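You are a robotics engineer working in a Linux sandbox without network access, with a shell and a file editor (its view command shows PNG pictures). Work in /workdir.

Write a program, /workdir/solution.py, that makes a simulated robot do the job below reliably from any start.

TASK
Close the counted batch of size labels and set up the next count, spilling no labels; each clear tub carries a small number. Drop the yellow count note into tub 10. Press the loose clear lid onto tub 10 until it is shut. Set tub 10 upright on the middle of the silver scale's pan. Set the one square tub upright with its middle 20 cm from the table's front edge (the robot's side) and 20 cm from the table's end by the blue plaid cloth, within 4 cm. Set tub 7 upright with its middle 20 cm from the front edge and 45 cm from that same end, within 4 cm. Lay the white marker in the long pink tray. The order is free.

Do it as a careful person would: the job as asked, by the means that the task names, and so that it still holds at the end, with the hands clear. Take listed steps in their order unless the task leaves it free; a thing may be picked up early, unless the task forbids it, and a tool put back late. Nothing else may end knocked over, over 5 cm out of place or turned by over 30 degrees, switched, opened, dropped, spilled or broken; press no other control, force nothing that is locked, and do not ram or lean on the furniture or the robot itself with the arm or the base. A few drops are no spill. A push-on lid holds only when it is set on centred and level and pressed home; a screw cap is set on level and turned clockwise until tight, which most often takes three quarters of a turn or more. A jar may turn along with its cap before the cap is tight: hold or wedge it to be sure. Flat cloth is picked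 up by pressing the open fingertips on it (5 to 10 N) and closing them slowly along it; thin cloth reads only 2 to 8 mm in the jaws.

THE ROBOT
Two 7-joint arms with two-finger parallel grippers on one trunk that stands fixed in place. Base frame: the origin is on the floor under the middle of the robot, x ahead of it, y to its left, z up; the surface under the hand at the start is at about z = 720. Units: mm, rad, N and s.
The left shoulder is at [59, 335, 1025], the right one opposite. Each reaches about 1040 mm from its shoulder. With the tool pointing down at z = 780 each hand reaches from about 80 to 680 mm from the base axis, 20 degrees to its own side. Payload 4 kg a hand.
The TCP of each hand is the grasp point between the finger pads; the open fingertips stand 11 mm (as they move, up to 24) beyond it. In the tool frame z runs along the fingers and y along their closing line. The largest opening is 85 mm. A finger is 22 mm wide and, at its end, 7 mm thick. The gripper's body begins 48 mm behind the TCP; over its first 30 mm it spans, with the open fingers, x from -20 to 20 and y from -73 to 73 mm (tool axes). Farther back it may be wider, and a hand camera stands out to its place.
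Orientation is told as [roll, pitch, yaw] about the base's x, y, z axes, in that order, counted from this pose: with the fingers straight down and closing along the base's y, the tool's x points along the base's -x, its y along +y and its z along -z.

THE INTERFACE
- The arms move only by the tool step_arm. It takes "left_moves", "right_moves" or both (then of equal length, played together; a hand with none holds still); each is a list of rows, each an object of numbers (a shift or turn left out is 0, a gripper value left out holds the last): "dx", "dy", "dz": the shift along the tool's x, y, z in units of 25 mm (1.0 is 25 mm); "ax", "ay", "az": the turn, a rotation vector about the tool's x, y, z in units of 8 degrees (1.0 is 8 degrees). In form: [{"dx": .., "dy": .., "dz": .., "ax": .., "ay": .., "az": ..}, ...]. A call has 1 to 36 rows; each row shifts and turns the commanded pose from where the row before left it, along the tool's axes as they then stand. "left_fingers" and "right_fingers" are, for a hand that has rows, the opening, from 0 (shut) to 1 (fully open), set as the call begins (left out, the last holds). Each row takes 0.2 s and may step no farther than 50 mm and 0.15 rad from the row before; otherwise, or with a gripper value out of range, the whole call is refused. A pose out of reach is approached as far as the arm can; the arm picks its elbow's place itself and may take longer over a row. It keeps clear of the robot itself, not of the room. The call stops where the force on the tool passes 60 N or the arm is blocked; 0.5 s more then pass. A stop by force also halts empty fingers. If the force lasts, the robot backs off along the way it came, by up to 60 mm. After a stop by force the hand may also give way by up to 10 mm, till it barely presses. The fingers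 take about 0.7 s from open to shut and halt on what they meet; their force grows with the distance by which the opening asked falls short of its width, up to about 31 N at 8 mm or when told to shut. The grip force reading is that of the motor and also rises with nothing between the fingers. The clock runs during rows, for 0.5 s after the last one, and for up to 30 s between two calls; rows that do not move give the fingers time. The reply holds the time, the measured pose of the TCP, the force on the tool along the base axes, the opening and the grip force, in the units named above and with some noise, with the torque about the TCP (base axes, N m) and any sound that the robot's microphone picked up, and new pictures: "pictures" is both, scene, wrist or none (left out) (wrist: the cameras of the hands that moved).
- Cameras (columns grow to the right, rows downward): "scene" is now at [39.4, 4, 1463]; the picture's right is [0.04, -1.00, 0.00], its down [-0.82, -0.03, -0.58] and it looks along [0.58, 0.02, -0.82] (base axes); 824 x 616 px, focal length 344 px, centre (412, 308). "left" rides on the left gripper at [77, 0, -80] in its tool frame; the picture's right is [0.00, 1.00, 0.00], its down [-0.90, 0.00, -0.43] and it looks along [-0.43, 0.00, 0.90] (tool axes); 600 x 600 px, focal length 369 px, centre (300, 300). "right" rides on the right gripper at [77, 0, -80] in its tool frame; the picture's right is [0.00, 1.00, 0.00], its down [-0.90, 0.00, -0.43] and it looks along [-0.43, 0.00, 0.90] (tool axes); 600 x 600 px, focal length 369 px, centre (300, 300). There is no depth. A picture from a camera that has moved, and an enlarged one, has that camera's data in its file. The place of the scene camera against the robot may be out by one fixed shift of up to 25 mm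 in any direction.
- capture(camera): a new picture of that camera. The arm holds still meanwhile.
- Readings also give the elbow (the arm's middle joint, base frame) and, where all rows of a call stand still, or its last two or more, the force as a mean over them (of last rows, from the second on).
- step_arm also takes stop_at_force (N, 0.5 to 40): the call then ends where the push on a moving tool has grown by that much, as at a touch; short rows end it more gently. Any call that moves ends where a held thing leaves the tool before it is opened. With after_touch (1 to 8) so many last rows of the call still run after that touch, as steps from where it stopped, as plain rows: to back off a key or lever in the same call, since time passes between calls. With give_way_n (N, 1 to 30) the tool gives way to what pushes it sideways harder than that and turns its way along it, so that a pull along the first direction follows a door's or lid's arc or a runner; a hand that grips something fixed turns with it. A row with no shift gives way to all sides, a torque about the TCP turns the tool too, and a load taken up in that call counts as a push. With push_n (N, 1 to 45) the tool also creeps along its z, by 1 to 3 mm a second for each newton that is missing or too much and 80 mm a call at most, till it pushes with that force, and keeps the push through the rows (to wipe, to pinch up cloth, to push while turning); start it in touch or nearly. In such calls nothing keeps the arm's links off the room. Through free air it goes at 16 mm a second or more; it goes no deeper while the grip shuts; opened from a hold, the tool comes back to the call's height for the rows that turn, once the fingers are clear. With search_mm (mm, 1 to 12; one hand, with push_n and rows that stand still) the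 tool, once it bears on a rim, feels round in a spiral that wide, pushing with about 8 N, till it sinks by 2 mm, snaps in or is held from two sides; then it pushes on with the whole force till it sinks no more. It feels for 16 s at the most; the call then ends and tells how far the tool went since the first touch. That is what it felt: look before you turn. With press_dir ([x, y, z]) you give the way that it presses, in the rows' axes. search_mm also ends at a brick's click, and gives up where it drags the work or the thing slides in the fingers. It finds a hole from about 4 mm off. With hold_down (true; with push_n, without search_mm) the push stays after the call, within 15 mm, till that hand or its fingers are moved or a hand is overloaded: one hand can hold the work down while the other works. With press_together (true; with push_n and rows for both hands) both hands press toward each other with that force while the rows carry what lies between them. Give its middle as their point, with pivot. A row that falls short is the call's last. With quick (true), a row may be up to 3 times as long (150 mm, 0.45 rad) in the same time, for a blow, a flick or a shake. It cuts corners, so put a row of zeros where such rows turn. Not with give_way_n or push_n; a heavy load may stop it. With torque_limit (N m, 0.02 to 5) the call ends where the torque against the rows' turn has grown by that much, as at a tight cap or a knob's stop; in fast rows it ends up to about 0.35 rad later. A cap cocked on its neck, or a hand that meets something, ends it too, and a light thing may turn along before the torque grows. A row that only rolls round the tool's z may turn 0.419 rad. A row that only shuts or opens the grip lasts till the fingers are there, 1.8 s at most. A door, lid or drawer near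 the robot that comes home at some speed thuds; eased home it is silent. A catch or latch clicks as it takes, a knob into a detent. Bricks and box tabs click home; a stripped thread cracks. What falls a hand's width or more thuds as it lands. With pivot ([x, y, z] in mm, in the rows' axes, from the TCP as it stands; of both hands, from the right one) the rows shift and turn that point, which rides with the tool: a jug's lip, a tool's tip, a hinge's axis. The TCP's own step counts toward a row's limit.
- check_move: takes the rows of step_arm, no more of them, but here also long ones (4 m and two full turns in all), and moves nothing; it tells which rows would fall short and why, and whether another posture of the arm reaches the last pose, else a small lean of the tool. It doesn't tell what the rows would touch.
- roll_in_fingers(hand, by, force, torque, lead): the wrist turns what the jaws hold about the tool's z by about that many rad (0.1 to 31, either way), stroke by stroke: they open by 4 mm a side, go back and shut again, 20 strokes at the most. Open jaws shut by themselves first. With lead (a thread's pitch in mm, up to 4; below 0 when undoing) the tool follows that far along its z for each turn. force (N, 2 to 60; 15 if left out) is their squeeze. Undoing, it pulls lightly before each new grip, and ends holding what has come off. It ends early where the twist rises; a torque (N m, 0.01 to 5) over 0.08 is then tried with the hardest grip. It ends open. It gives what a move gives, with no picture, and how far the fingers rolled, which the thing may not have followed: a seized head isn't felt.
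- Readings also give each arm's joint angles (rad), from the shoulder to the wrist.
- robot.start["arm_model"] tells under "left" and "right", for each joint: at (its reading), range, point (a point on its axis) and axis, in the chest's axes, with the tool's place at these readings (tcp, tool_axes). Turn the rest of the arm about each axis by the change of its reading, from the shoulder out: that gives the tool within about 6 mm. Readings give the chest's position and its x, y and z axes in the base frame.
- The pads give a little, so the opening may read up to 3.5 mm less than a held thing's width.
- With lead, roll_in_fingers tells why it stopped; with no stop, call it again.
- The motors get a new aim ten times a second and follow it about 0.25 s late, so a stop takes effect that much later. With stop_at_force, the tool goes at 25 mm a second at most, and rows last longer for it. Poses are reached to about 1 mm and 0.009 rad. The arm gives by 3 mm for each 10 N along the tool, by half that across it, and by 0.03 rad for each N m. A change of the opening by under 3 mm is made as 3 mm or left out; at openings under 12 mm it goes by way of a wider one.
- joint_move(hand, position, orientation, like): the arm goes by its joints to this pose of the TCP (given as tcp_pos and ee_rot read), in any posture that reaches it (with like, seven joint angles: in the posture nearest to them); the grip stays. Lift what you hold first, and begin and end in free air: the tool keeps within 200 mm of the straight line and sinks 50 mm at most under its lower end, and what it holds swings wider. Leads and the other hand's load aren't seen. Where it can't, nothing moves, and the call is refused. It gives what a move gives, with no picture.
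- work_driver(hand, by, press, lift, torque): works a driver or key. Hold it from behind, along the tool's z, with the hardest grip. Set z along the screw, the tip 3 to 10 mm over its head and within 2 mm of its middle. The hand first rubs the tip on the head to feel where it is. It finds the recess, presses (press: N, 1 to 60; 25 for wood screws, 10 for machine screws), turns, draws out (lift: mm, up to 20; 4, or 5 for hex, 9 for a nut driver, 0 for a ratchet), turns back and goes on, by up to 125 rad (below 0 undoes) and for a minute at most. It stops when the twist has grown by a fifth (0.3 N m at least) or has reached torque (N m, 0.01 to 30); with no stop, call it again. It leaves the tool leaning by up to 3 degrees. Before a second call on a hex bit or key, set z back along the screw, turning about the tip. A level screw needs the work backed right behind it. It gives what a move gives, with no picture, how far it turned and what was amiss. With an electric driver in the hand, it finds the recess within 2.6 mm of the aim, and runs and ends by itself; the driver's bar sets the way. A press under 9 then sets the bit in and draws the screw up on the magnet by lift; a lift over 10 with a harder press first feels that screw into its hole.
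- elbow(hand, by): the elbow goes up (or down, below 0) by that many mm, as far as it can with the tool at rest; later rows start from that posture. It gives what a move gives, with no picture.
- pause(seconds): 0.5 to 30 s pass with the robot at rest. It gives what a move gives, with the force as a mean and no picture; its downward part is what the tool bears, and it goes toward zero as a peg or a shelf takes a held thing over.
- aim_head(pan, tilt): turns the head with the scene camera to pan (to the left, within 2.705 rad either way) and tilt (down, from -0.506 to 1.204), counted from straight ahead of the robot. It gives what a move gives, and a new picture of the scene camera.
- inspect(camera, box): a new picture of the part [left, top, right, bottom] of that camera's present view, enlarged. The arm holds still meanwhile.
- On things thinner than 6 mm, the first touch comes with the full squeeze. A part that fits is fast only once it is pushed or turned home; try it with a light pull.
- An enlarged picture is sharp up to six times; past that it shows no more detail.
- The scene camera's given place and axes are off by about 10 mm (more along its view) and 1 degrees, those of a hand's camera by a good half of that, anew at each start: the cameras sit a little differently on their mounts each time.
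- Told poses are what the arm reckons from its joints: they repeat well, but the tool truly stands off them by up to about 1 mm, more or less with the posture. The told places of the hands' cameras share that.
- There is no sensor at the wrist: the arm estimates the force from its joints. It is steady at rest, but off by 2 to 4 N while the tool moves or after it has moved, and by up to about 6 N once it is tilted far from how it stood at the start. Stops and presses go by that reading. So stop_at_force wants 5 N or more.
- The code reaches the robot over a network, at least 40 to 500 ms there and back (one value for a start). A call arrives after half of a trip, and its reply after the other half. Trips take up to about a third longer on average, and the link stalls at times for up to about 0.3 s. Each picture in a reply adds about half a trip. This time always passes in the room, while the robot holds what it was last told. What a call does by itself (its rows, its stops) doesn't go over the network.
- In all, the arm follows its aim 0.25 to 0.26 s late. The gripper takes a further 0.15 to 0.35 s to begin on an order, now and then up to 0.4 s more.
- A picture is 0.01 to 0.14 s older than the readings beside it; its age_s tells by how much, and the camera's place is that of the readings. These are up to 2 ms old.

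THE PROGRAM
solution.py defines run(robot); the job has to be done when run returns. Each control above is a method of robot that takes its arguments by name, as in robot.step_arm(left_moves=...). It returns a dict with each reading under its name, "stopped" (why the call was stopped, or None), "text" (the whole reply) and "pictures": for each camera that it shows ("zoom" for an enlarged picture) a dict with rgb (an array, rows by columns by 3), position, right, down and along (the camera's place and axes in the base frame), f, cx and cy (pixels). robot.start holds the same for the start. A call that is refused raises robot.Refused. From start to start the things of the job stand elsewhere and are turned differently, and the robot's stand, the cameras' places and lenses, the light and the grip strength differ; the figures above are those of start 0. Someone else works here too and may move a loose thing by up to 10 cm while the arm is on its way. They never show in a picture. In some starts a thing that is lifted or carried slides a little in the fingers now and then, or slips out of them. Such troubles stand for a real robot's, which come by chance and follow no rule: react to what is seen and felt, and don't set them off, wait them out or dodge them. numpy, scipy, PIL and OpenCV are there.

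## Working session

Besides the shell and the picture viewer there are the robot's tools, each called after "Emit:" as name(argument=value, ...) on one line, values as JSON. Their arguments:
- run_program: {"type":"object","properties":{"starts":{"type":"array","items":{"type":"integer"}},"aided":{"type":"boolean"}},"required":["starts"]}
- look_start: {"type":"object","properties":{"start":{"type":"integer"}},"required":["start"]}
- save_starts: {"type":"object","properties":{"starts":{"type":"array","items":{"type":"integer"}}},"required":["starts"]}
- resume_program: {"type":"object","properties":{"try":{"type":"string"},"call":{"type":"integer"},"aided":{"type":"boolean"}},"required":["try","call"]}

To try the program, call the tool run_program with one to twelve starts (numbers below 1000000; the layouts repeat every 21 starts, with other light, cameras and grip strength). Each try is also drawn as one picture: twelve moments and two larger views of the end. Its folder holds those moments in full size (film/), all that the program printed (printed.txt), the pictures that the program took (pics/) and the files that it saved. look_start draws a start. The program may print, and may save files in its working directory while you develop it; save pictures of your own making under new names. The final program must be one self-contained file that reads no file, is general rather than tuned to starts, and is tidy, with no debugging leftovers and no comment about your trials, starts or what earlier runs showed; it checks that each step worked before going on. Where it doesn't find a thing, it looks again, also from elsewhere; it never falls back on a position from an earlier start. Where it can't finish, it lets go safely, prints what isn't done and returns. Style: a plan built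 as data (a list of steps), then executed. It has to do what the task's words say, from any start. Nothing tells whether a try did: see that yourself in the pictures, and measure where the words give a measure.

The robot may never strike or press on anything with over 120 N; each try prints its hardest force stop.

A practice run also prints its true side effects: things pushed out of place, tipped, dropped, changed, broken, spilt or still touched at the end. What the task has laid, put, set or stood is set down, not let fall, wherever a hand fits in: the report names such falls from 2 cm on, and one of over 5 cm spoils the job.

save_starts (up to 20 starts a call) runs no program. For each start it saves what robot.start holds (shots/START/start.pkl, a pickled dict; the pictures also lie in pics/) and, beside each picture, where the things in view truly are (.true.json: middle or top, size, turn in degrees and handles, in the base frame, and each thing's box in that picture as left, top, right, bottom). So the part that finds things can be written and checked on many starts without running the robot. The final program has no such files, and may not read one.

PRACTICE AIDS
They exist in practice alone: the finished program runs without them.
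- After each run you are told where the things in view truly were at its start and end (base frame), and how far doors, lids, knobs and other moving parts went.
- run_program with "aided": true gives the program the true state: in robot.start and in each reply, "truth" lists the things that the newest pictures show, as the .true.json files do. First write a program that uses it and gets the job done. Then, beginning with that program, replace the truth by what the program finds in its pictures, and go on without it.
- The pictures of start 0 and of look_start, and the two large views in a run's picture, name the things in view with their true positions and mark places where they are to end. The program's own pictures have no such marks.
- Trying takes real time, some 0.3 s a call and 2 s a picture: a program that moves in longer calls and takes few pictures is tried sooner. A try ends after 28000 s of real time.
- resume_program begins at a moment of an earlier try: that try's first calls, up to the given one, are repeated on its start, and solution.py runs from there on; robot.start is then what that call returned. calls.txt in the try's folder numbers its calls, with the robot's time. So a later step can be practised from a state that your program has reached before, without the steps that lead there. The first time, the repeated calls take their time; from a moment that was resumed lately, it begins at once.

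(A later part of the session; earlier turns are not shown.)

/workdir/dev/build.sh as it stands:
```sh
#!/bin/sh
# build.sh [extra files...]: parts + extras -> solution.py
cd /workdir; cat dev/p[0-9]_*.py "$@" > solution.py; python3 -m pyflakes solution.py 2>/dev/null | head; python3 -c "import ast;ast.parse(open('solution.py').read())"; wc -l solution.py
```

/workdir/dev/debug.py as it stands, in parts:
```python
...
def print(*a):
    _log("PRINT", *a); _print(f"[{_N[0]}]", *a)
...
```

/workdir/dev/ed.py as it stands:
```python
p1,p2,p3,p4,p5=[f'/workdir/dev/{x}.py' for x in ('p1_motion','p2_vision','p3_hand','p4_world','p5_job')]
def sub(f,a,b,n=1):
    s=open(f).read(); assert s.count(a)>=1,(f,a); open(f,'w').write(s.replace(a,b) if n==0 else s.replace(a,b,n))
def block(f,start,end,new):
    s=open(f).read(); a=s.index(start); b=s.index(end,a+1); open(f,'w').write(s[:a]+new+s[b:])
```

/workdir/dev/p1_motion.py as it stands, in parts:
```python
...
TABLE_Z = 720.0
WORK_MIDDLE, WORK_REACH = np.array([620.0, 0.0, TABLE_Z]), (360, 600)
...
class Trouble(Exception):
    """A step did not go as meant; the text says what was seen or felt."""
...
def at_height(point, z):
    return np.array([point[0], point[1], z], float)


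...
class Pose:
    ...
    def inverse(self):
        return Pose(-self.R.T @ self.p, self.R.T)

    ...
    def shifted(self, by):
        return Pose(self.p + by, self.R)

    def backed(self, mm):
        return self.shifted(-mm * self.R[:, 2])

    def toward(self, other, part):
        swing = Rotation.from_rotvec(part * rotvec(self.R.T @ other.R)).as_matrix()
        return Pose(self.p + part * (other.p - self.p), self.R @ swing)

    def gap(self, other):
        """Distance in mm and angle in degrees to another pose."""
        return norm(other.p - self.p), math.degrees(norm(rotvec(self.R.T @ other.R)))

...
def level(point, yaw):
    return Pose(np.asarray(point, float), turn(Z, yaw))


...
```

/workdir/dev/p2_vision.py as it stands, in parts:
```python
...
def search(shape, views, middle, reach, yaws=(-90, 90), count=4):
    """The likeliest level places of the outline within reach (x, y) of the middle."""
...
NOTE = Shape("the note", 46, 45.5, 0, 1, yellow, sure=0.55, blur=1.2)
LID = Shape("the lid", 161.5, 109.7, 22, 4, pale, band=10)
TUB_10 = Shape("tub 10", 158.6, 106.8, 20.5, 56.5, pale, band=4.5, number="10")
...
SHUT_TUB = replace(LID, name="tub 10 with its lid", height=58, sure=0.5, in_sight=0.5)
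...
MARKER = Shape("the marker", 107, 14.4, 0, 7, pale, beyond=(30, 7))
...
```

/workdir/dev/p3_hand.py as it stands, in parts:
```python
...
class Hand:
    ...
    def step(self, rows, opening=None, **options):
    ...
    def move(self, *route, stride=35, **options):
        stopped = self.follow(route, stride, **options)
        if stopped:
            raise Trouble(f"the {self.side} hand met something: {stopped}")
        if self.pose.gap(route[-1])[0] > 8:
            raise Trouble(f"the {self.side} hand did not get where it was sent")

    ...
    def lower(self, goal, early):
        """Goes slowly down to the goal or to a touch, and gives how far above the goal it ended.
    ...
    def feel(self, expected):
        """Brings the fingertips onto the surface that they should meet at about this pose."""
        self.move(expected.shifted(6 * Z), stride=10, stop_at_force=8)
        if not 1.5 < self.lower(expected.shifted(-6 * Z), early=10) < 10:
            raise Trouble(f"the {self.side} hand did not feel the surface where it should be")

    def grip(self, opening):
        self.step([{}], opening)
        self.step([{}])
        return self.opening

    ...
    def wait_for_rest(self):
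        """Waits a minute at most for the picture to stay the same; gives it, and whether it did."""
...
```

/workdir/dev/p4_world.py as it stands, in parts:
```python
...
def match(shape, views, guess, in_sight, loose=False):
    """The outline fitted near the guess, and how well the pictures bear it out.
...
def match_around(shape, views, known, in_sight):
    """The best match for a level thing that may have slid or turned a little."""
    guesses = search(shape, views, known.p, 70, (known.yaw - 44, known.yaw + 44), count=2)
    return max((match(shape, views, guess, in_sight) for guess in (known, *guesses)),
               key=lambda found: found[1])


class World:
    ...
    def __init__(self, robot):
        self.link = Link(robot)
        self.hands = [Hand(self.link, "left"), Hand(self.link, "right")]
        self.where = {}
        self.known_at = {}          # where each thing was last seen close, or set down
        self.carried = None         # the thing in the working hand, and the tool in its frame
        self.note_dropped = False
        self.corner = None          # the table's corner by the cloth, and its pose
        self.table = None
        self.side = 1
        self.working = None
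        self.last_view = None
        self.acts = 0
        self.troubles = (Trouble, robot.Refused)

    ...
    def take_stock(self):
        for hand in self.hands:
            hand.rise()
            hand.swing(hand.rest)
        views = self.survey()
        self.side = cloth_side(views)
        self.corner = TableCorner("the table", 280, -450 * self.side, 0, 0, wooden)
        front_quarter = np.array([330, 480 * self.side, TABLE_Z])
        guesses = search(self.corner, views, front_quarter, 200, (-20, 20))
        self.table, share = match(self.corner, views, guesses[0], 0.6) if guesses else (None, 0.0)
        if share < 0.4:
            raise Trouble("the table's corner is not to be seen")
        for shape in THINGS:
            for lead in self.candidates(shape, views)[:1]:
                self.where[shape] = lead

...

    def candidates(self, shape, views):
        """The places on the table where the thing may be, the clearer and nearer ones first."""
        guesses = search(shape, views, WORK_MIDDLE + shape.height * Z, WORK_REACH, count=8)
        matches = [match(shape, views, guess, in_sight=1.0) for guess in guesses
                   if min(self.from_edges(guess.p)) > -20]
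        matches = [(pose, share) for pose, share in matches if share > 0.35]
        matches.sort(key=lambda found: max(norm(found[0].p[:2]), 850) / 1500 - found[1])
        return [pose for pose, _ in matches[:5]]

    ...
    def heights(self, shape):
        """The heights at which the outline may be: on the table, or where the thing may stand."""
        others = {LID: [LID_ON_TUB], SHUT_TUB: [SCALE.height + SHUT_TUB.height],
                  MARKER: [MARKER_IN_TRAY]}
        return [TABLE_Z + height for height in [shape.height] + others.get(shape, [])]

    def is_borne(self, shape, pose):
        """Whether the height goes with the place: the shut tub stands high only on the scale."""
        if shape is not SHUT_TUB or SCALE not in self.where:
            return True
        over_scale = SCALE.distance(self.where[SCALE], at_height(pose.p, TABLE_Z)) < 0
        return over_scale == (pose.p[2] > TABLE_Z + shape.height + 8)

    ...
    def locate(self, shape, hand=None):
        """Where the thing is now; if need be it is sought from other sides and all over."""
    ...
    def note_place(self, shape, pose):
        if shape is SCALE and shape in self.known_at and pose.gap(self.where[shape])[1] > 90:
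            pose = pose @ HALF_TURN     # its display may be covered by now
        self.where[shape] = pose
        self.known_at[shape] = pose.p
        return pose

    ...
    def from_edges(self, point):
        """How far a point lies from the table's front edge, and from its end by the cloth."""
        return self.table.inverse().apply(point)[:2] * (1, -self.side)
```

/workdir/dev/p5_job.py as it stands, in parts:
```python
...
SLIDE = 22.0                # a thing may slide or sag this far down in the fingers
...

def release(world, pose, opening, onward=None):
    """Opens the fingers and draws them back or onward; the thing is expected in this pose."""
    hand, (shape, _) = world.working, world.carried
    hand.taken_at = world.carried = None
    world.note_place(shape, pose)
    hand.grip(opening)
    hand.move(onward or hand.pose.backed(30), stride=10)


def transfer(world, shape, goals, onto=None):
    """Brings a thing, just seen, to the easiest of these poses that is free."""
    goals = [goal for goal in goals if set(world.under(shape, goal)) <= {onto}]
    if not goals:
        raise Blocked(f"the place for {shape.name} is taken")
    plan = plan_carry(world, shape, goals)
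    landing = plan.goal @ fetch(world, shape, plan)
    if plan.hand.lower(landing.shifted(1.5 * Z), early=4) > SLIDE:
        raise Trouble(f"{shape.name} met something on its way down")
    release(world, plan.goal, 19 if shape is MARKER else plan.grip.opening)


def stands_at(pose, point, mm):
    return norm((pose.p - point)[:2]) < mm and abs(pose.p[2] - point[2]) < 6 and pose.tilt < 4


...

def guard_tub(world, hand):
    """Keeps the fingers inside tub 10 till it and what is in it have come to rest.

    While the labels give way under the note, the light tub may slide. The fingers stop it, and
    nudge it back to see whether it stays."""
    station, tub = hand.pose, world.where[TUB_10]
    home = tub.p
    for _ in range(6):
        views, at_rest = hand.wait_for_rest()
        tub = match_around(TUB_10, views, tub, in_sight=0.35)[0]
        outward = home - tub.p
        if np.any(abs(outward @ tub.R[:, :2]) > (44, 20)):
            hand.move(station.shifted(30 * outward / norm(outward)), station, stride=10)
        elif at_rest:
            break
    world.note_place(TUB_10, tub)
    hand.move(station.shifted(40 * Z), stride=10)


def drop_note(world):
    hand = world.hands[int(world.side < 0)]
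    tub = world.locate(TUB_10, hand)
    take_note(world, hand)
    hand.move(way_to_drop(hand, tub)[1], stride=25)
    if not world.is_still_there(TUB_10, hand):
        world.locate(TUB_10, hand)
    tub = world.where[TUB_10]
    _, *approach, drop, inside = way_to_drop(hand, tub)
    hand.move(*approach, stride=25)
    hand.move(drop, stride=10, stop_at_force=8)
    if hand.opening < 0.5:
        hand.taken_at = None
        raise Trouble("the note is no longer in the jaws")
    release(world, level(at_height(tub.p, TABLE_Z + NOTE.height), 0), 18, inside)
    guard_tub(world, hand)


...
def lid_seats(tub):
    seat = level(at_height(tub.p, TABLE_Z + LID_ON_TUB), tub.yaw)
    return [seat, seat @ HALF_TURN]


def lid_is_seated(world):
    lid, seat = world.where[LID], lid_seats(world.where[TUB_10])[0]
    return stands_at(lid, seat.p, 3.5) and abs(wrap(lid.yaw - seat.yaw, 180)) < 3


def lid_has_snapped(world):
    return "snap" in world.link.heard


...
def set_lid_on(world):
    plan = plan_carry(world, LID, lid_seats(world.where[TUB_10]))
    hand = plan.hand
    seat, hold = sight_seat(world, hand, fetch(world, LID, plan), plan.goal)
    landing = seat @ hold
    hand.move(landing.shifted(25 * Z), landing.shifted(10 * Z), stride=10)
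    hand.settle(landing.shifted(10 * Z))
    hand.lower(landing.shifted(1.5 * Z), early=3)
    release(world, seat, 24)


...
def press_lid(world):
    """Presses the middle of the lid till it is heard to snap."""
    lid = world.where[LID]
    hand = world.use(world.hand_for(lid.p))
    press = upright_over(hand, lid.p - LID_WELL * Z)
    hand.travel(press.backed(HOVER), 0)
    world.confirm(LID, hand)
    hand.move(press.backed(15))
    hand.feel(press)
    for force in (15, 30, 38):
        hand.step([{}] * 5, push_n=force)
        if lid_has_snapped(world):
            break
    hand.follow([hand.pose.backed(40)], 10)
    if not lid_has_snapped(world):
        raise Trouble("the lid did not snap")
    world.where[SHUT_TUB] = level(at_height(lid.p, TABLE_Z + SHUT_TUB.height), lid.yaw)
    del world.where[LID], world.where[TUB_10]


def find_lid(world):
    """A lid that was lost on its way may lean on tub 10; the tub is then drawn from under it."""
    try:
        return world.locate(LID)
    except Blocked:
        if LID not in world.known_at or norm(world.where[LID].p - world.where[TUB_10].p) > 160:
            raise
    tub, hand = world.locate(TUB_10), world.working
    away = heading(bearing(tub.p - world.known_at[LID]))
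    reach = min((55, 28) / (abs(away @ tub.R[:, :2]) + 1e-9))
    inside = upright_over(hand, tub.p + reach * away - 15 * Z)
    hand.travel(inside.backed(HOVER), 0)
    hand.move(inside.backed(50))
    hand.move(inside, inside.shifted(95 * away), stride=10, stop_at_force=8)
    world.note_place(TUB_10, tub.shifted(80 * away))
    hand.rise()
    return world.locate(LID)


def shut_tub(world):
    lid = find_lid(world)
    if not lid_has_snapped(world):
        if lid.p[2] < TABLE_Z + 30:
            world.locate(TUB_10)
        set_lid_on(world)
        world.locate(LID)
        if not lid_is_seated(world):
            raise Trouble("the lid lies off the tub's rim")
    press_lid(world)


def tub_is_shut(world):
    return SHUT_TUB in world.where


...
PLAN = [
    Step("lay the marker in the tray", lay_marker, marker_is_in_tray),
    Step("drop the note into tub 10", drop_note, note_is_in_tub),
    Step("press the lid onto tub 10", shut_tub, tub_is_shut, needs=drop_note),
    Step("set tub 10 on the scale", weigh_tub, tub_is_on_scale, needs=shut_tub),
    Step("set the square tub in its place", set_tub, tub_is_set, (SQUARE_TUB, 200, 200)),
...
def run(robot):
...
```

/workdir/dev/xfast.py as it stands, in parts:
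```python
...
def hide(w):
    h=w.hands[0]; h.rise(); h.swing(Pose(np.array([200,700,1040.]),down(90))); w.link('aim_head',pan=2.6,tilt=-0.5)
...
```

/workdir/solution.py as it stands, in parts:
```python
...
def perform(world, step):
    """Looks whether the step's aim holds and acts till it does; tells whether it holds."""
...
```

```bash
cd /workdir; cp dev/p5_job.py /tmp/p5_v1.py; cp dev/p4_world.py /tmp/p4_v1.py; cp dev/p3_hand.py /tmp/p3_v1.py
cat > /tmp/e.py <<'EOF'
exec(open('/workdir/dev/ed.py').read())
block(p5,'def release(world','def transfer(', '''def release(world, pose, opening):
    """Opens the fingers; the thing is expected in this pose."""
    hand, (shape, _) = world.working, world.carried
    hand.taken_at = world.carried = None
    world.note_place(shape, pose)
    hand.grip(opening)


def see_to_rest(world, shape):
    """Leaves tub 10, or the lid on it, only once it stands still and clear of the fingers.

    As the labels give way under the note, the light tub may slide whenever it has been touched.
    The fingers stay in its way to stop it, then ease off from it to see whether it stays."""
    hand, pose = world.working, world.where[shape]
    clear = pose.inverse() @ hand.pose
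    for _ in range(6):
        views, at_rest = hand.wait_for_rest()
        seen, share = match_around(shape, views, pose, in_sight=0.35)
        if share > 0.4 and max(np.divide(seen.gap(pose), (2.5, 2))) > 1:
            pose = world.note_place(shape, seen)
            now = pose.inverse() @ hand.pose
            turned = now.toward(clear, 10 / max(now.gap(clear)[1], 10))
            hand.move(pose @ Pose(now.p + np.clip(clear.p - now.p, -8, 8), turned.R), stride=3)
        elif at_rest:
            break
    hand.move(hand.pose.shifted(40 * Z), stride=10)


def release_rim(world, pose):
    """Lets go of the lid's rim, with one fingertip kept just over the floor of its well."""
    hand, (shape, _) = world.working, world.carried
    release(world, pose, 24)
    hand.lower(hand.pose.shifted(-4 * Z), early=4)
    hand.move(hand.pose.shifted(0.8 * Z))
    see_to_rest(world, shape)


''')
sub(p5,'''    if plan.hand.lower(landing.shifted(1.5 * Z), early=4) > SLIDE:
        raise Trouble(f"{shape.name} met something on its way down")
    release(world, plan.goal, 19 if shape is MARKER else plan.grip.opening)
''','''    if plan.hand.lower(landing.shifted(Z), early=4) > SLIDE:
        raise Trouble(f"{shape.name} met something on its way down")
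    if shape is SHUT_TUB:
        release_rim(world, plan.goal)
    else:
        release(world, plan.goal, 19 if shape is MARKER else plan.grip.opening)
        plan.hand.move(plan.hand.pose.backed(30), stride=10)
''')
block(p5,'def guard_tub(','def drop_note(','')
sub(p5,'''    release(world, level(at_height(tub.p, TABLE_Z + NOTE.height), 0), 18, inside)
    guard_tub(world, hand)
''','''    release(world, level(at_height(tub.p, TABLE_Z + NOTE.height), 0), 18)
    hand.move(inside, stride=10)
    see_to_rest(world, TUB_10)
''')
block(p5,'def lid_is_seated(','def lid_has_snapped(','')
sub(p5,'''    hand.lower(landing.shifted(1.5 * Z), early=3)
    release(world, seat, 24)
''','''    hand.lower(landing.shifted(Z), early=3)
    world.lid_is_on = True
    release_rim(world, seat)
''')
block(p5,'    hand.feel(press)\n','def find_lid(','''    hand.feel(press)
    touch = hand.pose
    for force in (15, 30, 38):
        hand.step([{}] * 5, push_n=force)
        if lid_has_snapped(world):
            break
    else:
        world.lid_is_on = False
        raise Trouble("the lid did not snap")
    world.where[SHUT_TUB] = level(at_height(lid.p, TABLE_Z + SHUT_TUB.height), lid.yaw)
    del world.where[LID], world.where[TUB_10]
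    hand.move(touch)
    see_to_rest(world, SHUT_TUB)


''')
block(p5,'def shut_tub(','def tub_is_shut(','''def shut_tub(world):
    lid = find_lid(world)
    if not world.lid_is_on:
        if lid.p[2] < TABLE_Z + 30:
            world.locate(TUB_10)
        set_lid_on(world)
        lid = world.locate(LID)
    if not stands_at(lid, lid_seats(lid)[0].p, 1):
        world.lid_is_on = False
        raise Trouble("the lid does not lie level on the tub's rim")
    world.note_place(TUB_10, level(at_height(lid.p, TABLE_Z + TUB_10.height), lid.yaw))
    press_lid(world)


''')
sub(p4,'''        self.note_dropped = False
''','''        self.note_dropped = False
        self.lid_is_on = False      # set on tub 10, as far as has been seen and felt
''')
sub(p4,'''            for lead in self.candidates(shape, views)[:1]:''','''            for lead in self.candidates(shape, views, [TABLE_Z + shape.height])[:1]:''')
block(p4,'    def candidates(','        matches = [(pose, share) for','''    def candidates(self, shape, views, heights=None):
        """The places on the table where the thing may be, the clearer and nearer ones first."""
        guesses = [guess for z in heights or self.heights(shape)
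                   for guess in search(shape, views, at_height(WORK_MIDDLE, z), WORK_REACH, count=8)]
        matches = [match(shape, views, guess, in_sight=1.0) for guess in guesses
                   if min(self.from_edges(guess.p)) > -20 and self.is_borne(shape, guess)]
''')
EOF
python3 /tmp/e.py; cat > /tmp/stock.py <<'EOF'
PLAN[:] = []
EOF
dev/build.sh dev/debug.py /tmp/stock.py; grep -n "=====\|PRINT" runs/037_start2019/log.txt runs/037_start2022/log.txt
```

```text
1667 solution.py
runs/037_start2019/log.txt:1:[0] ===== look over the table
runs/037_start2019/log.txt:37:[35] ===== drop the note into tub 10
runs/037_start2019/log.txt:83:[81] ===== press the lid onto tub 10
runs/037_start2019/log.txt:138:[128] PRINT press the lid onto tub 10: tub 10 is not to be seen
runs/037_start2019/log.txt:139:[128] ===== lay the marker in the tray
runs/037_start2019/log.txt:170:[158] ===== set the square tub in its place
runs/037_start2019/log.txt:196:[179] ===== set tub 7 in its place
runs/037_start2019/log.txt:202:[185] PRINT set tub 7 in its place: the place for tub 7 is taken
runs/037_start2019/log.txt:203:[185] ===== drop the note into tub 10
runs/037_start2019/log.txt:204:[185] ===== press the lid onto tub 10
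runs/037_start2019/log.txt:253:[230] PRINT press the lid onto tub 10: tub 10 is not to be seen
runs/037_start2019/log.txt:254:[230] ===== lay the marker in the tray
runs/037_start2019/log.txt:259:[234] ===== set the square tub in its place
runs/037_start2019/log.txt:264:[238] ===== set tub 7 in its place
runs/037_start2019/log.txt:268:[241] PRINT set tub 7 in its place: the place for tub 7 is taken
runs/037_start2019/log.txt:269:[241] ===== drop the note into tub 10
runs/037_start2019/log.txt:270:[241] ===== press the lid onto tub 10
runs/037_start2019/log.txt:326:[288] PRINT press the lid onto tub 10: tub 10 is not to be seen
runs/037_start2019/log.txt:327:[288] ===== lay the marker in the tray
runs/037_start2019/log.txt:332:[292] ===== set the square tub in its place
runs/037_start2019/log.txt:337:[296] ===== set tub 7 in its place
runs/037_start2019/log.txt:341:[299] PRINT set tub 7 in its place: the place for tub 7 is taken
runs/037_start2019/log.txt:342:[299] ===== take the hands away
runs/037_start2019/log.txt:344:[300] PRINT Not done: press the lid onto tub 10.
runs/037_start2019/log.txt:345:[300] PRINT Not done: set tub 10 on the scale.
runs/037_start2019/log.txt:346:[300] PRINT Not done: set tub 7 in its place.
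runs/037_start2022/log.txt:1:[0] ===== look over the table
runs/037_start2022/log.txt:37:[35] ===== drop the note into tub 10
runs/037_start2022/log.txt:128:[122] PRINT drop the note into tub 10: tub 10 is not to be seen
runs/037_start2022/log.txt:129:[122] ===== lay the marker in the tray
runs/037_start2022/log.txt:159:[151] ===== set the square tub in its place
runs/037_start2022/log.txt:185:[172] ===== set tub 7 in its place
runs/037_start2022/log.txt:192:[179] PRINT set tub 7 in its place: the place for tub 7 is taken
runs/037_start2022/log.txt:193:[179] ===== drop the note into tub 10
runs/037_start2022/log.txt:234:[219] PRINT drop the note into tub 10: tub 10 is not to be seen
runs/037_start2022/log.txt:235:[219] ===== lay the marker in the tray
runs/037_start2022/log.txt:240:[223] ===== set the square tub in its place
runs/037_start2022/log.txt:245:[227] ===== set tub 7 in its place
runs/037_start2022/log.txt:250:[231] PRINT set tub 7 in its place: the place for tub 7 is taken
runs/037_start2022/log.txt:252:[232] ===== drop the note into tub 10
runs/037_start2022/log.txt:313:[280] PRINT drop the note into tub 10: tub 10 is not to be seen
runs/037_start2022/log.txt:314:[280] ===== lay the marker in the tray
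runs/037_start2022/log.txt:319:[284] ===== set the square tub in its place
runs/037_start2022/log.txt:324:[288] ===== set tub 7 in its place
runs/037_start2022/log.txt:329:[292] PRINT set tub 7 in its place: the place for tub 7 is taken
runs/037_start2022/log.txt:330:[292] ===== take the hands away
runs/037_start2022/log.txt:332:[293] PRINT Not done: drop the note into tub 10.
runs/037_start2022/log.txt:333:[293] PRINT Not done: press the lid onto tub 10.
runs/037_start2022/log.txt:334:[293] PRINT Not done: set tub 10 on the scale.
runs/037_start2022/log.txt:335:[293] PRINT Not done: set tub 7 in its place.
```

Emit:
run_program(starts=[8409], aided=true)

```text
start 8409: the program ran to its end; ended at 87 s after 36 calls; force stops 0; side effects: none; picture: runs/074_start8409/film.png
truly, at the start (base frame, mm): count note middle [540.0, 210.0, 721.0], its own corners [[511.0, 223.0, 722.0], [526.0, 182.0, 722.0], [569.0, 197.0, 720.0], [554.0, 238.0, 720.0]], 100% lying open; number 10 tub middle [507.0, -11.0, 749.0], turned 4.0 degrees; kitchen scale pan top [488.0, -350.0, 738.0], turned -90.0 degrees; marker pen middle [734.0, -42.0, 727.0], turned -37.0 degrees; pen tray top [625.0, -285.0, 724.0], turned -90.0 degrees; number 7 tub middle [828.0, -134.0, 742.0], turned -101.0 degrees; square number 8 tub middle [750.0, 156.0, 756.0], turned -90.0 degrees; tub lid middle [500.0, -170.0, 723.0], turned -90.0 degrees; kitchen scale middle [470.0, -350.0, 729.0], turned -90.0 degrees; kitchen scale tare button middle [384.0, -405.0, 739.0], slid to -0.0 (shut 0.0, open 2.0); xxxl size label middle [692.0, 132.0, 728.0], its own corners [[698.0, 144.0, 730.0], [686.0, 143.0, 725.0], [685.0, 120.0, 726.0], [698.0, 120.0, 733.0]], 100% lying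 open; xxxl size label middle [700.0, 164.0, 729.0], its own corners [[709.0, 174.0, 730.0], [695.0, 177.0, 729.0], [691.0, 153.0, 728.0], [704.0, 151.0, 730.0]], 100% lying open; xxxl size label middle [697.0, 193.0, 727.0], its own corners [[703.0, 206.0, 725.0], [689.0, 204.0, 725.0], [692.0, 180.0, 727.0], [706.0, 182.0, 728.0]], 100% lying open; xxxl size label middle [698.0, 124.0, 729.0], its own corners [[694.0, 137.0, 727.0], [707.0, 135.0, 731.0], [703.0, 111.0, 731.0], [690.0, 113.0, 728.0]], 100% lying open; xxxl size label middle [705.0, 186.0, 730.0], its own corners [[709.0, 172.0, 731.0], [718.0, 182.0, 733.0], [702.0, 199.0, 728.0], [692.0, 189.0, 728.0]], 100% lying open; xxl size label middle [701.0, 148.0, 727.0], its own corners [[703.0, 134.0, 726.0], [690.0, 140.0, 725.0], [699.0, 162.0, 728.0], [712.0, 156.0, 728.0]], 100% lying open
truly, at the end (base frame, mm): count note middle [540.0, 210.0, 721.0], its own corners [[511.0, 223.0, 722.0], [526.0, 182.0, 722.0], [569.0, 197.0, 720.0], [554.0, 238.0, 720.0]], 100% lying open; number 10 tub middle [507.0, -11.0, 749.0], turned 4.0 degrees; kitchen scale pan top [488.0, -350.0, 738.0], turned -90.0 degrees; marker pen middle [734.0, -42.0, 727.0], turned -37.0 degrees; pen tray top [625.0, -285.0, 724.0], turned -90.0 degrees; number 7 tub middle [828.0, -134.0, 742.0], turned -101.0 degrees; square number 8 tub middle [750.0, 156.0, 756.0], turned -90.0 degrees; kitchen scale tare button middle [384.0, -405.0, 739.0], slid to -0.0 (shut 0.0, open 2.0); kitchen scale middle [470.0, -350.0, 729.0], turned -90.0 degrees; filled mailing bag middle [720.0, -463.0, 765.0]
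truly, parts that move: kitchen scale tare button slides from 0 (shut) to 2 (open) mm: -0 at the start, -0 to -0 on the way, -0 at the end
[36] All steps are done.
calls 36 cpu 26
```

```bash
cd /workdir; cp runs/074_start8409/log.txt runs/061_start8409/log.txt
cat > /tmp/x1.py <<'EOF'
def exp(w):
    h=w.working=w.hands[1]
    w.note_dropped=True; del w.where[NOTE]
    tub=w.note_place(TUB_10, level((507,-11,776.5),4)); w.known_at[LID]=w.where[LID].p
    w.where[MARKER]=level((625,-285,731),0)
    seat=lid_seats(tub)[0]
    w.carried=(LID, seat.inverse()@h.pose); w.lid_is_on=True
    release_rim(w,seat)
    for step in PLAN[2:4]:
        print(step.words, perform(w,step))
    w.link('pause',seconds=20)
    w.locate(SHUT_TUB)
    hide(w)
EOF
dev/xr.sh /tmp/x1.py 061_start8409; python3 -m pyflakes solution.py | head
```

```text
python3.13: No module named pyflakes
```

Emit:
resume_program(try="061_start8409", call=144, aided=true)

```text
start 8409: the program ran to its end; ended at 991 s after 306 calls; force stops 0; side effects: none; picture: runs/075_start8409/film.png
truly, at the start (base frame, mm): count note middle [540.0, 210.0, 721.0], its own corners [[511.0, 223.0, 722.0], [526.0, 182.0, 722.0], [569.0, 197.0, 720.0], [554.0, 238.0, 720.0]], 100% lying open; number 10 tub middle [507.0, -11.0, 749.0], turned 4.0 degrees; kitchen scale pan top [488.0, -350.0, 738.0], turned -90.0 degrees; marker pen middle [734.0, -42.0, 727.0], turned -37.0 degrees; pen tray top [625.0, -285.0, 724.0], turned -90.0 degrees; number 7 tub middle [828.0, -134.0, 742.0], turned -101.0 degrees; square number 8 tub middle [750.0, 156.0, 756.0], turned -90.0 degrees; tub lid middle [500.0, -170.0, 723.0], turned -90.0 degrees; kitchen scale middle [470.0, -350.0, 729.0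], turned -90.0 degrees; kitchen scale tare button middle [384.0, -405.0, 739.0], slid to -0.0 (shut 0.0, open 2.0); xxxl size label middle [692.0, 132.0, 728.0], its own corners [[698.0, 144.0, 730.0], [686.0, 143.0, 725.0], [685.0, 120.0, 726.0], [698.0, 120.0, 733.0]], 100% lying open; xxxl size label middle [700.0, 164.0, 729.0], its own corners [[709.0, 174.0, 730.0], [695.0, 177.0, 729.0], [691.0, 153.0, 728.0], [704.0, 151.0, 730.0]], 100% lying open; xxxl size label middle [697.0, 193.0, 727.0], its own corners [[703.0, 206.0, 725.0], [689.0, 204.0, 725.0], [692.0, 180.0, 727.0], [706.0, 182.0, 728.0]], 100% lying open; xxxl size label middle [698.0, 124.0, 729.0], its own corners [[694.0, 137.0, 727.0], [707.0, 135.0, 731.0], [703.0, 111.0, 731.0], [690.0, 113.0, 728.0]], 100% lying open; xxxl size label middle [705.0, 186.0, 730.0], its own corners [[709.0, 172.0, 731.0], [718.0, 182.0, 733.0], [702.0, 199.0, 728.0], [692.0, 189.0, 728.0]], 100% lying open; xxl size label middle [701.0, 148.0, 727.0], its own corners [[703.0, 134.0, 726.0], [690.0, 140.0, 725.0], [699.0, 162.0, 728.0], [712.0, 156.0, 728.0]], 100% lying open
truly, at the end (base frame, mm): 
truly, parts that move: kitchen scale tare button slides from 0 (shut) to 2 (open) mm: -0 at the start, -0 to -0 on the way, -0 at the end
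[251] press the lid onto tub 10: the right hand did not get where it was sent
[254] press the lid onto tub 10 True
[302] set tub 10 on the scale True
calls 306 cpu 6
```

```bash
cd /workdir; cat > dev/lc.sh <<'EOF'
#!/usr/bin/env python3
# lc.sh run from to: lg with repeated 'change' lines folded
import sys,subprocess,re
out=subprocess.run(['/workdir/dev/lg.sh',*sys.argv[1:]],capture_output=True,text=True).stdout.splitlines()
buf=[];last=None
for l in out:
    m=re.match(r'\[(\d+)\] change (\d+) ?(\(.*?\))?',l)
    if m:
        t=m[3] or ''
        buf.append(m[2]+(' '+t if t!=last else '')); last=t; continue
    if buf: print('     ch',' '.join(buf)); buf=[]
    print(l)
if buf: print('     ch',' '.join(buf))
EOF
chmod +x dev/lc.sh; dev/lc.sh 075_start8409 0 310
```

```text
[1] r 1 f0.28 [457 -15.4 801.2] [0 0 -87] w 23.9 
[2] r 1 [457 -15.4 801.2] [0 0 -87] w 23.9 
[3] r 2 s5 [457.2 -15.2 799.8] [0 0 -87] w 23.9 F [-1.4, -1.8, 4.1] 
[4] r 1 [457.3 -15.2 799.8] [0 0 -87] w 23.9 
     ch 0 ([508.0, -12.0], 3.0) 0 0 0
[13] fit the lid [531.4 14.3 779] yaw 2.8 s 0.81 v 0.41 ERR [24.4 26.3] -0.2 truez 778.0 
[14] r 4 [464.9 -7.6 799.6] [0 0 -88] w 23.9 
     ch 0 ([515.0, -6.0], 2.0) 4 16 25
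[23] fit the lid [539.6 20.4 779] yaw 1.0 s 0.77 v 0.40 ERR [24.6 26.4] -0.0 truez 778.0 
[24] r 4 [472.9 0.3 799.8] [0 0 -90] w 23.9 
     ch 23 ([523.0, 0.0], 1.0) 38 24 44
[33] fit the lid [548.3 25.4 779] yaw -0.9 s 0.77 v 0.40 ERR [25.3 25.4] 0.1 truez 778.0 
[34] r 4 [480.3 9 799.7] [0 0 -92] w 23.9 
     ch 58 ([530.0, 7.0], -1.0) 37 36 37
[43] fit the lid [556.4 31.4 779] yaw -3.0 s 0.83 v 0.37 ERR [26.4 24.4] -0.0 truez 778.0 
[44] r 4 [488.9 16.8 799.8] [0 0 -94] w 23.9 
     ch 9 ([538.0, 12.0], -3.0) 28 ([538.0, 13.0], -3.0) 82 84
[53] fit the lid [565.4 36.7 779] yaw -4.4 s 0.75 v 0.36 ERR [26.4 23.7] 0.6 truez 778.0 
[54] r 4 [497.7 23.8 799.6] [0 0 -95] w 23.9 
     ch 23 ([547.0, 18.0], -4.0) 25 23 25
[63] fit the lid [574.6 41.4 779] yaw -5.9 s 0.79 v 0.36 ERR [27.6 22.4] 0.1 truez 778.0 
[64] r 4 [505.9 31.1 799.8] [0 0 -97] w 23.9 
[65] r 4 [506.6 31.4 839] [0 0 -97] w 23.9 
[65] ===== press the lid onto tub 10
[66] r 3 [506.9 30.8 900] [0 0 -97] w 23.9 
[67] joint r 0 [565.8 -11.5 911.1] [0 15 -100] w 23.9 
[68] r 1 f1.0 [565.2 -11.3 911.7] [0 15 -100] w 85.1 
[69] fit the lid [553.8 23.9 779] yaw 82.5 s 1.00 v 1.00 ERR [-1.2 -0.1] -0.5 truez 778.0 
[70] r 1 f0.0 [565.1 -11.3 911.5] [0 15 -100] w 0.0 
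[71] r 3 [554.7 23.4 909.9] [0 0 -100] w 0.0 
[72] fit the lid [553.9 23.8 779] yaw 82.5 s 1.00 v 0.85 ERR [-1.1 -0.2] -0.5 truez 778.0 
[73] r 3 [553.2 25.5 815.2] [0 0 -100] w 0.0 
[74] r 1 s8 [553.6 23 805.9] [0 0 -100] w 0.0 F [-0.1, -0.5, 0.5] 
[75] r 5 s5 [553.4 23.1 800.2] [0 0 -100] w 0.0 F [-0.2, -0.1, 1.4] TOUCH4
[76] r 5 {'push_n': 15} [555 24.9 799.4] [0 0 -100] w 0.0 F [-3.3, -2.1, 14.7] 
[77] r 5 {'push_n': 30} [556.3 25.5 798] [1 0 -100] w 0.0 F [-5.7, -5.3, 29.4] ['heard: snap']
[78] r 1 [556.2 25.4 798.1] [1 1 -100] w 0.0 
     ch 1032 ([557.0, 26.0], -6.0) 361 6139 508 1445 1654 1771 ([556.0, 26.0], -6.0) 1449 576 799 416 421 414 417
[107] fit tub 10 with its lid [555.2 26.3 778] yaw 82.6 s 1.00 v 0.56 ERR [-0.8 0.3] -0.4 truez 776.0 
[108] r 2 [555.4 25.5 797.9] [0 1 -100] w 0.0 
     ch 3754 ([558.0, 28.0], -6.0) 1285 ([559.0, 28.0], -6.0) 316 ([559.0, 29.0], -6.0) 1401 697 657 1573 1847 739 1575 820 2408 1059 2133 1942
[139] fit tub 10 with its lid [558.1 28.4 778] yaw 82.7 s 1.00 v 0.56 ERR [-0.9 -0.6] -0.3 truez 776.0 
[140] r 2 [558.2 27.8 797.8] [0 0 -100] w 0.0 
     ch 5659 ([561.0, 30.0], -6.0) 3062 1609 ([562.0, 30.0], -6.0) 1100 1638 291 2479 965 2095 1197 1870 278 2267 504 2404
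[171] fit tub 10 with its lid [560.7 30.2 778] yaw 82.3 s 1.00 v 0.56 ERR [-1.3 0.2] 0.3 truez 776.0 
[172] r 2 [561 29.5 798.1] [0 1 -100] w 0.0 
     ch 4312 ([564.0, 32.0], -6.0) 1880 ([564.0, 33.0], -6.0) 1324 1445 ([565.0, 33.0], -6.0) 1648 885 0 756 734 1897 1783 1773 1720 1763 27
[203] fit tub 10 with its lid [563.5 32.9 778] yaw 82.5 s 1.00 v 0.56 ERR [-1.5 -0.1] -0.5 truez 776.0 
[204] r 2 [563.8 32.2 797.9] [0 1 -100] w 0.0 
     ch 4126 ([566.0, 35.0], -6.0) 1291 ([567.0, 35.0], -6.0) 104 ([567.0, 36.0], -6.0) 168 247 282
[217] fit tub 10 with its lid [566.5 35.5 778] yaw 82.6 s 1.00 v 0.56 ERR [-0.5 -0.5] -0.4 truez 776.0 
[218] r 2 [566.7 35 798] [0 1 -100] w 0.0 
     ch 3880 ([569.0, 37.0], -6.0) 1915 ([570.0, 37.0], -6.0) 228 1039 914 1237 1978 2164 1873 1520 1370 2210 2521 461 2192
[249] fit tub 10 with its lid [569.1 37.1 778] yaw 82.6 s 1.00 v 0.56 ERR [-0.9 0.1] -0.4 truez 776.0 
[250] r 2 [569.3 36.5 798] [1 1 -100] w 0.0 
[251] r 4 [567.1 35.3 820] [0 0 -100] w 0.0 
[251] PRINT press the lid onto tub 10: the right hand did not get where it was sent
[252] r 1 f0.14 [567.2 35.3 819.8] [0 0 -100] w 12.2 
[253] r 1 [567.2 35.3 819.8] [0 0 -100] w 12.2 
[254] r 3 [567.6 35 899.8] [0 0 -100] w 12.2 
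[254] PRINT press the lid onto tub 10 True
[254] ===== set tub 10 on the scale
[255] joint r 0 [460.4 -402.5 899.6] [0 15 -100] w 12.2 
[256] r 1 f1.0 [460.4 -402 899.5] [0 15 -100] w 85.1 
[257] r 1 [460.7 -403 870.7] [0 15 -100] w 85.1 
[258] fit the scale [469.2 -350 737.5] yaw 179.9 s 0.99 v 0.99 ERR [-0.8 -0] -0.1 truez 729.0 
[259] r 2 [459.4 -410.5 899.8] [0 15 -100] w 85.1 
[260] joint r 0 [559.6 -15.1 910] [0 15 -100] w 85.1 
[261] fit tub 10 with its lid [566.8 35.6 778] yaw 82.7 s 1.00 v 1.00 ERR [-1.2 -0.4] -0.3 truez 777.0 
[262] r 1 f0.31 [559.7 -15.3 910.3] [0 15 -100] w 25.5 
[263] r 3 [517.1 41.1 909] [0 0 -98] w 25.5 
[264] fit tub 10 with its lid [567.1 35.8 778] yaw 82.7 s 1.00 v 0.90 ERR [-0.9 -0.2] -0.3 truez 777.0 
[265] r 3 [517.7 43 834.2] [0 0 -97] w 25.5 
[266] r 3 s8 [518.2 42 804.5] [0 0 -97] w 25.5 F [0.6, -0.8, 0.5] 
[267] r 5 s5 [518.6 42.4 798.6] [0 0 -97] w 25.5 F [-0.3, -2.0, 1.3] TOUCH5
[268] r 1 [518.6 42.4 798.7] [0 0 -97] w 25.5 
[269] r 1 f0.0 [518.8 42.3 799.5] [0 0 -97] w 12.2 
[270] r 1 [518.7 42.3 799.5] [0 0 -97] w 12.2 
[271] r 6 [517.5 42.1 842.2] [0 0 -97] w 12.2 
[272] r 27 [487.3 -399.3 842] [0 0 -0] w 12.2 
[273] r 10 s5 [486.3 -398.9 817.5] [0 0 -0] w 12.2 F [0.0, -1.6, 3.0] 
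[274] r 1 f0.28 [486 -398.8 816.7] [0 0 -0] w 23.9 
[275] r 1 [486 -398.8 816.8] [0 0 -0] w 23.9 
[276] r 2 s5 [486 -398.8 816.7] [0 0 -0] w 23.9 F [0.5, -2.3, 1.5] TOUCH2
[277] r 1 [486 -398.8 816.8] [0 0 -0] w 23.9 
     ch 114 ([487.0, -346.0], 92.0) 135 147 132
[286] fit tub 10 with its lid [486.4 -346.8 795.5] yaw 180.0 s 0.94 v 0.44 ERR [-0.6 -0.8] -0.0 truez 795.0 
[287] r 2 [485.1 -396.2 816.7] [0 0 -0] w 23.9 
     ch 284 285 281 373
[296] fit tub 10 with its lid [486 -345.7 795.5] yaw 179.9 s 0.97 v 0.45 ERR [-1 0.3] -0.1 truez 795.0 
[297] r 4 [485.4 -396.3 856.9] [0 0 -0] w 23.9 
[298] r 1 f1.0 [485.6 -396.1 857.3] [0 0 0] w 85.1 
[299] r 4 [519.5 -368.5 870.9] [0 15 -20] w 85.1 
[300] fit the scale [469.2 -350.3 737.5] yaw 180.0 s 0.79 v 0.95 ERR [-0.8 -0.3] -0.0 truez 729.0 
[301] r 2 [536.5 -365 928.3] [0 15 -20] w 85.1 
[302] fit tub 10 with its lid [486.2 -345.4 795.5] yaw 179.8 s 0.91 v 0.72 ERR [-0.8 0.6] -0.2 truez 795.0 
[302] PRINT set tub 10 on the scale True
[304] fit tub 10 with its lid [486.3 -345.4 795.5] yaw 179.8 s 0.93 v 0.72 ERR [-0.7 0.6] -0.2 truez 795.0 
[305] joint r 0 [199.3 -699.6 1039.6] [0 0 -90] w 85.1 
```

```bash
cd /workdir; grep "^\[13\]" runs/075_start8409/log.txt | cut -c1-170; cat dev/show.py | head -30; python3 dev/show.py 075_start8409:13,286
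```

```text
[13]    change 0 ([508.0, -12.0], 3.0) [27, 21, 10, 16]
[13]    fit the lid [502.6 -14.9 779. ] yaw 3.3 tilt 0.0 s 0.30 v 0.38 
[13]    fit the lid [531.4  14.3 779. ] yaw 2.8 tilt 0.0 s 0.81 v 0.41 ERR [24.4 26.3] -0.2 truez 778.0 tilt 0
[13]    fit the lid [532.9 -13.6 779. ] yaw 2.8 tilt 0.0 s 0.53 v 0.38 ERR [25.9 -1.6] -0.2 truez 778.0 tilt 0
# show.py run:call ... -> my/a.png with the best fit of each thing
exec(open('/workdir/dev/lib.py').read())
SH={s.name:s for s in THINGS+(SHUT_TUB,)}
ims=[]; size=500; cols=3
for a in sys.argv[1:]:
    if a.startswith('s='): size=int(a[2:]); continue
    if a.startswith('c='): cols=int(a[2:]); continue
    run,ns=a.split(':'); R=recs(run)
    for n in ns.split(','):
        r=next(r for r in R if r['n']==int(n)); v=mk(r); im=v.rgb.astype('u1').copy()
        for name in {f[0] for f in r['fits']}&set(SH):
            f=max((f for f in r['fits'] if f[0]==name),key=lambda f:f[3][0]); im=draw(v,SH[name],Pose(f[1],f[2]),im)
        cv2.putText(im,n,(5,590),0,1,(255,255,0),2); ims.append(im)
save(ims,cols,'a',size)
```

View /workdir/my/a.png

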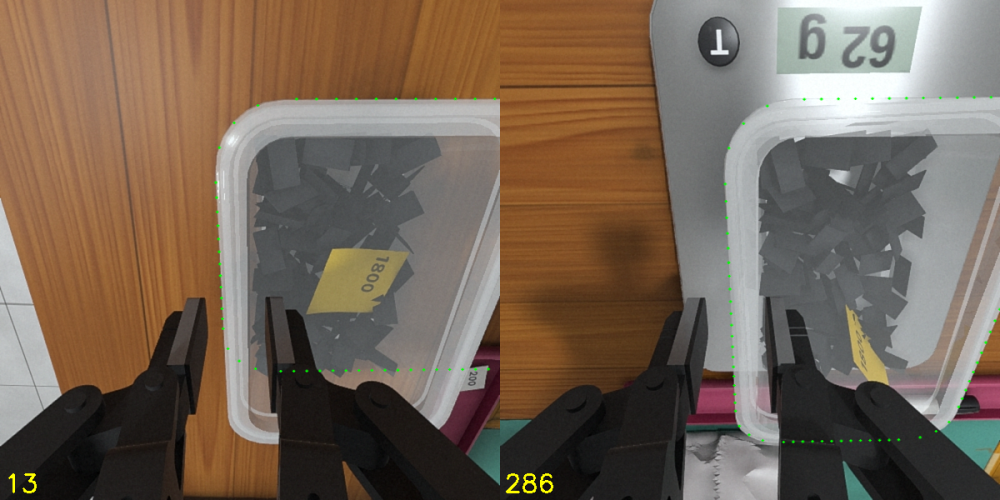

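```bash
cd /workdir; cat > /tmp/e.py <<'EOF'
exec(open('/workdir/dev/ed.py').read())
sub(p3,'''    def grip(self, opening):''','''    def hover(self, z):
        """Eases the fingertips off what they press on, till the TCP stands at this height."""
        for _ in range(12):
            if abs(z - self.pose.p[2]) > 0.3:
                self.move(Pose(at_height(self.pose.p, z), self.pose.R))

    def grip(self, opening):''')
sub(p5,'''    hand.move(hand.pose.shifted(0.8 * Z))
''','''    hand.hover(hand.pose.p[2] + 1.0)
''')
sub(p5,'''    hand.move(touch)
''','''    hand.step([{}] * 5, push_n=6)
    hand.hover(touch.p[2])
''')
EOF
python3 /tmp/e.py; sed -i 's/776.5),4))/776.5),94))/' /tmp/x1.py; dev/xr.sh /tmp/x1.py 061_start8409
```

```text
(no output)
```

Emit:
resume_program(try="061_start8409", call=144, aided=true)

```text
start 8409: the program ran to its end; ended at 500 s after 105 calls; force stops 0; side effects: none; picture: runs/076_start8409/film.png
truly, at the start (base frame, mm): count note middle [540.0, 210.0, 721.0], its own corners [[511.0, 223.0, 722.0], [526.0, 182.0, 722.0], [569.0, 197.0, 720.0], [554.0, 238.0, 720.0]], 100% lying open; number 10 tub middle [507.0, -11.0, 749.0], turned 4.0 degrees; kitchen scale pan top [488.0, -350.0, 738.0], turned -90.0 degrees; marker pen middle [734.0, -42.0, 727.0], turned -37.0 degrees; pen tray top [625.0, -285.0, 724.0], turned -90.0 degrees; number 7 tub middle [828.0, -134.0, 742.0], turned -101.0 degrees; square number 8 tub middle [750.0, 156.0, 756.0], turned -90.0 degrees; tub lid middle [500.0, -170.0, 723.0], turned -90.0 degrees; kitchen scale middle [470.0, -350.0, 729.0], turned -90.0 degrees; kitchen scale tare button middle [384.0, -405.0, 739.0], slid to -0.0 (shut 0.0, open 2.0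); xxxl size label middle [692.0, 132.0, 728.0], its own corners [[698.0, 144.0, 730.0], [686.0, 143.0, 725.0], [685.0, 120.0, 726.0], [698.0, 120.0, 733.0]], 100% lying open; xxxl size label middle [700.0, 164.0, 729.0], its own corners [[709.0, 174.0, 730.0], [695.0, 177.0, 729.0], [691.0, 153.0, 728.0], [704.0, 151.0, 730.0]], 100% lying open; xxxl size label middle [697.0, 193.0, 727.0], its own corners [[703.0, 206.0, 725.0], [689.0, 204.0, 725.0], [692.0, 180.0, 727.0], [706.0, 182.0, 728.0]], 100% lying open; xxxl size label middle [698.0, 124.0, 729.0], its own corners [[694.0, 137.0, 727.0], [707.0, 135.0, 731.0], [703.0, 111.0, 731.0], [690.0, 113.0, 728.0]], 100% lying open; xxxl size label middle [705.0, 186.0, 730.0], its own corners [[709.0, 172.0, 731.0], [718.0, 182.0, 733.0], [702.0, 199.0, 728.0], [692.0, 189.0, 728.0]], 100% lying open; xxl size label middle [701.0, 148.0, 727.0], its own corners [[703.0, 134.0, 726.0], [690.0, 140.0, 725.0], [699.0, 162.0, 728.0], [712.0, 156.0, 728.0]], 100% lying open
truly, at the end (base frame, mm): 
truly, parts that move: kitchen scale tare button slides from 0 (shut) to 2 (open) mm: -0 at the start, -0 to -0 on the way, -0 at the end
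[62] press the lid onto tub 10 True
[101] set tub 10 on the scale True
calls 105 cpu 2
```

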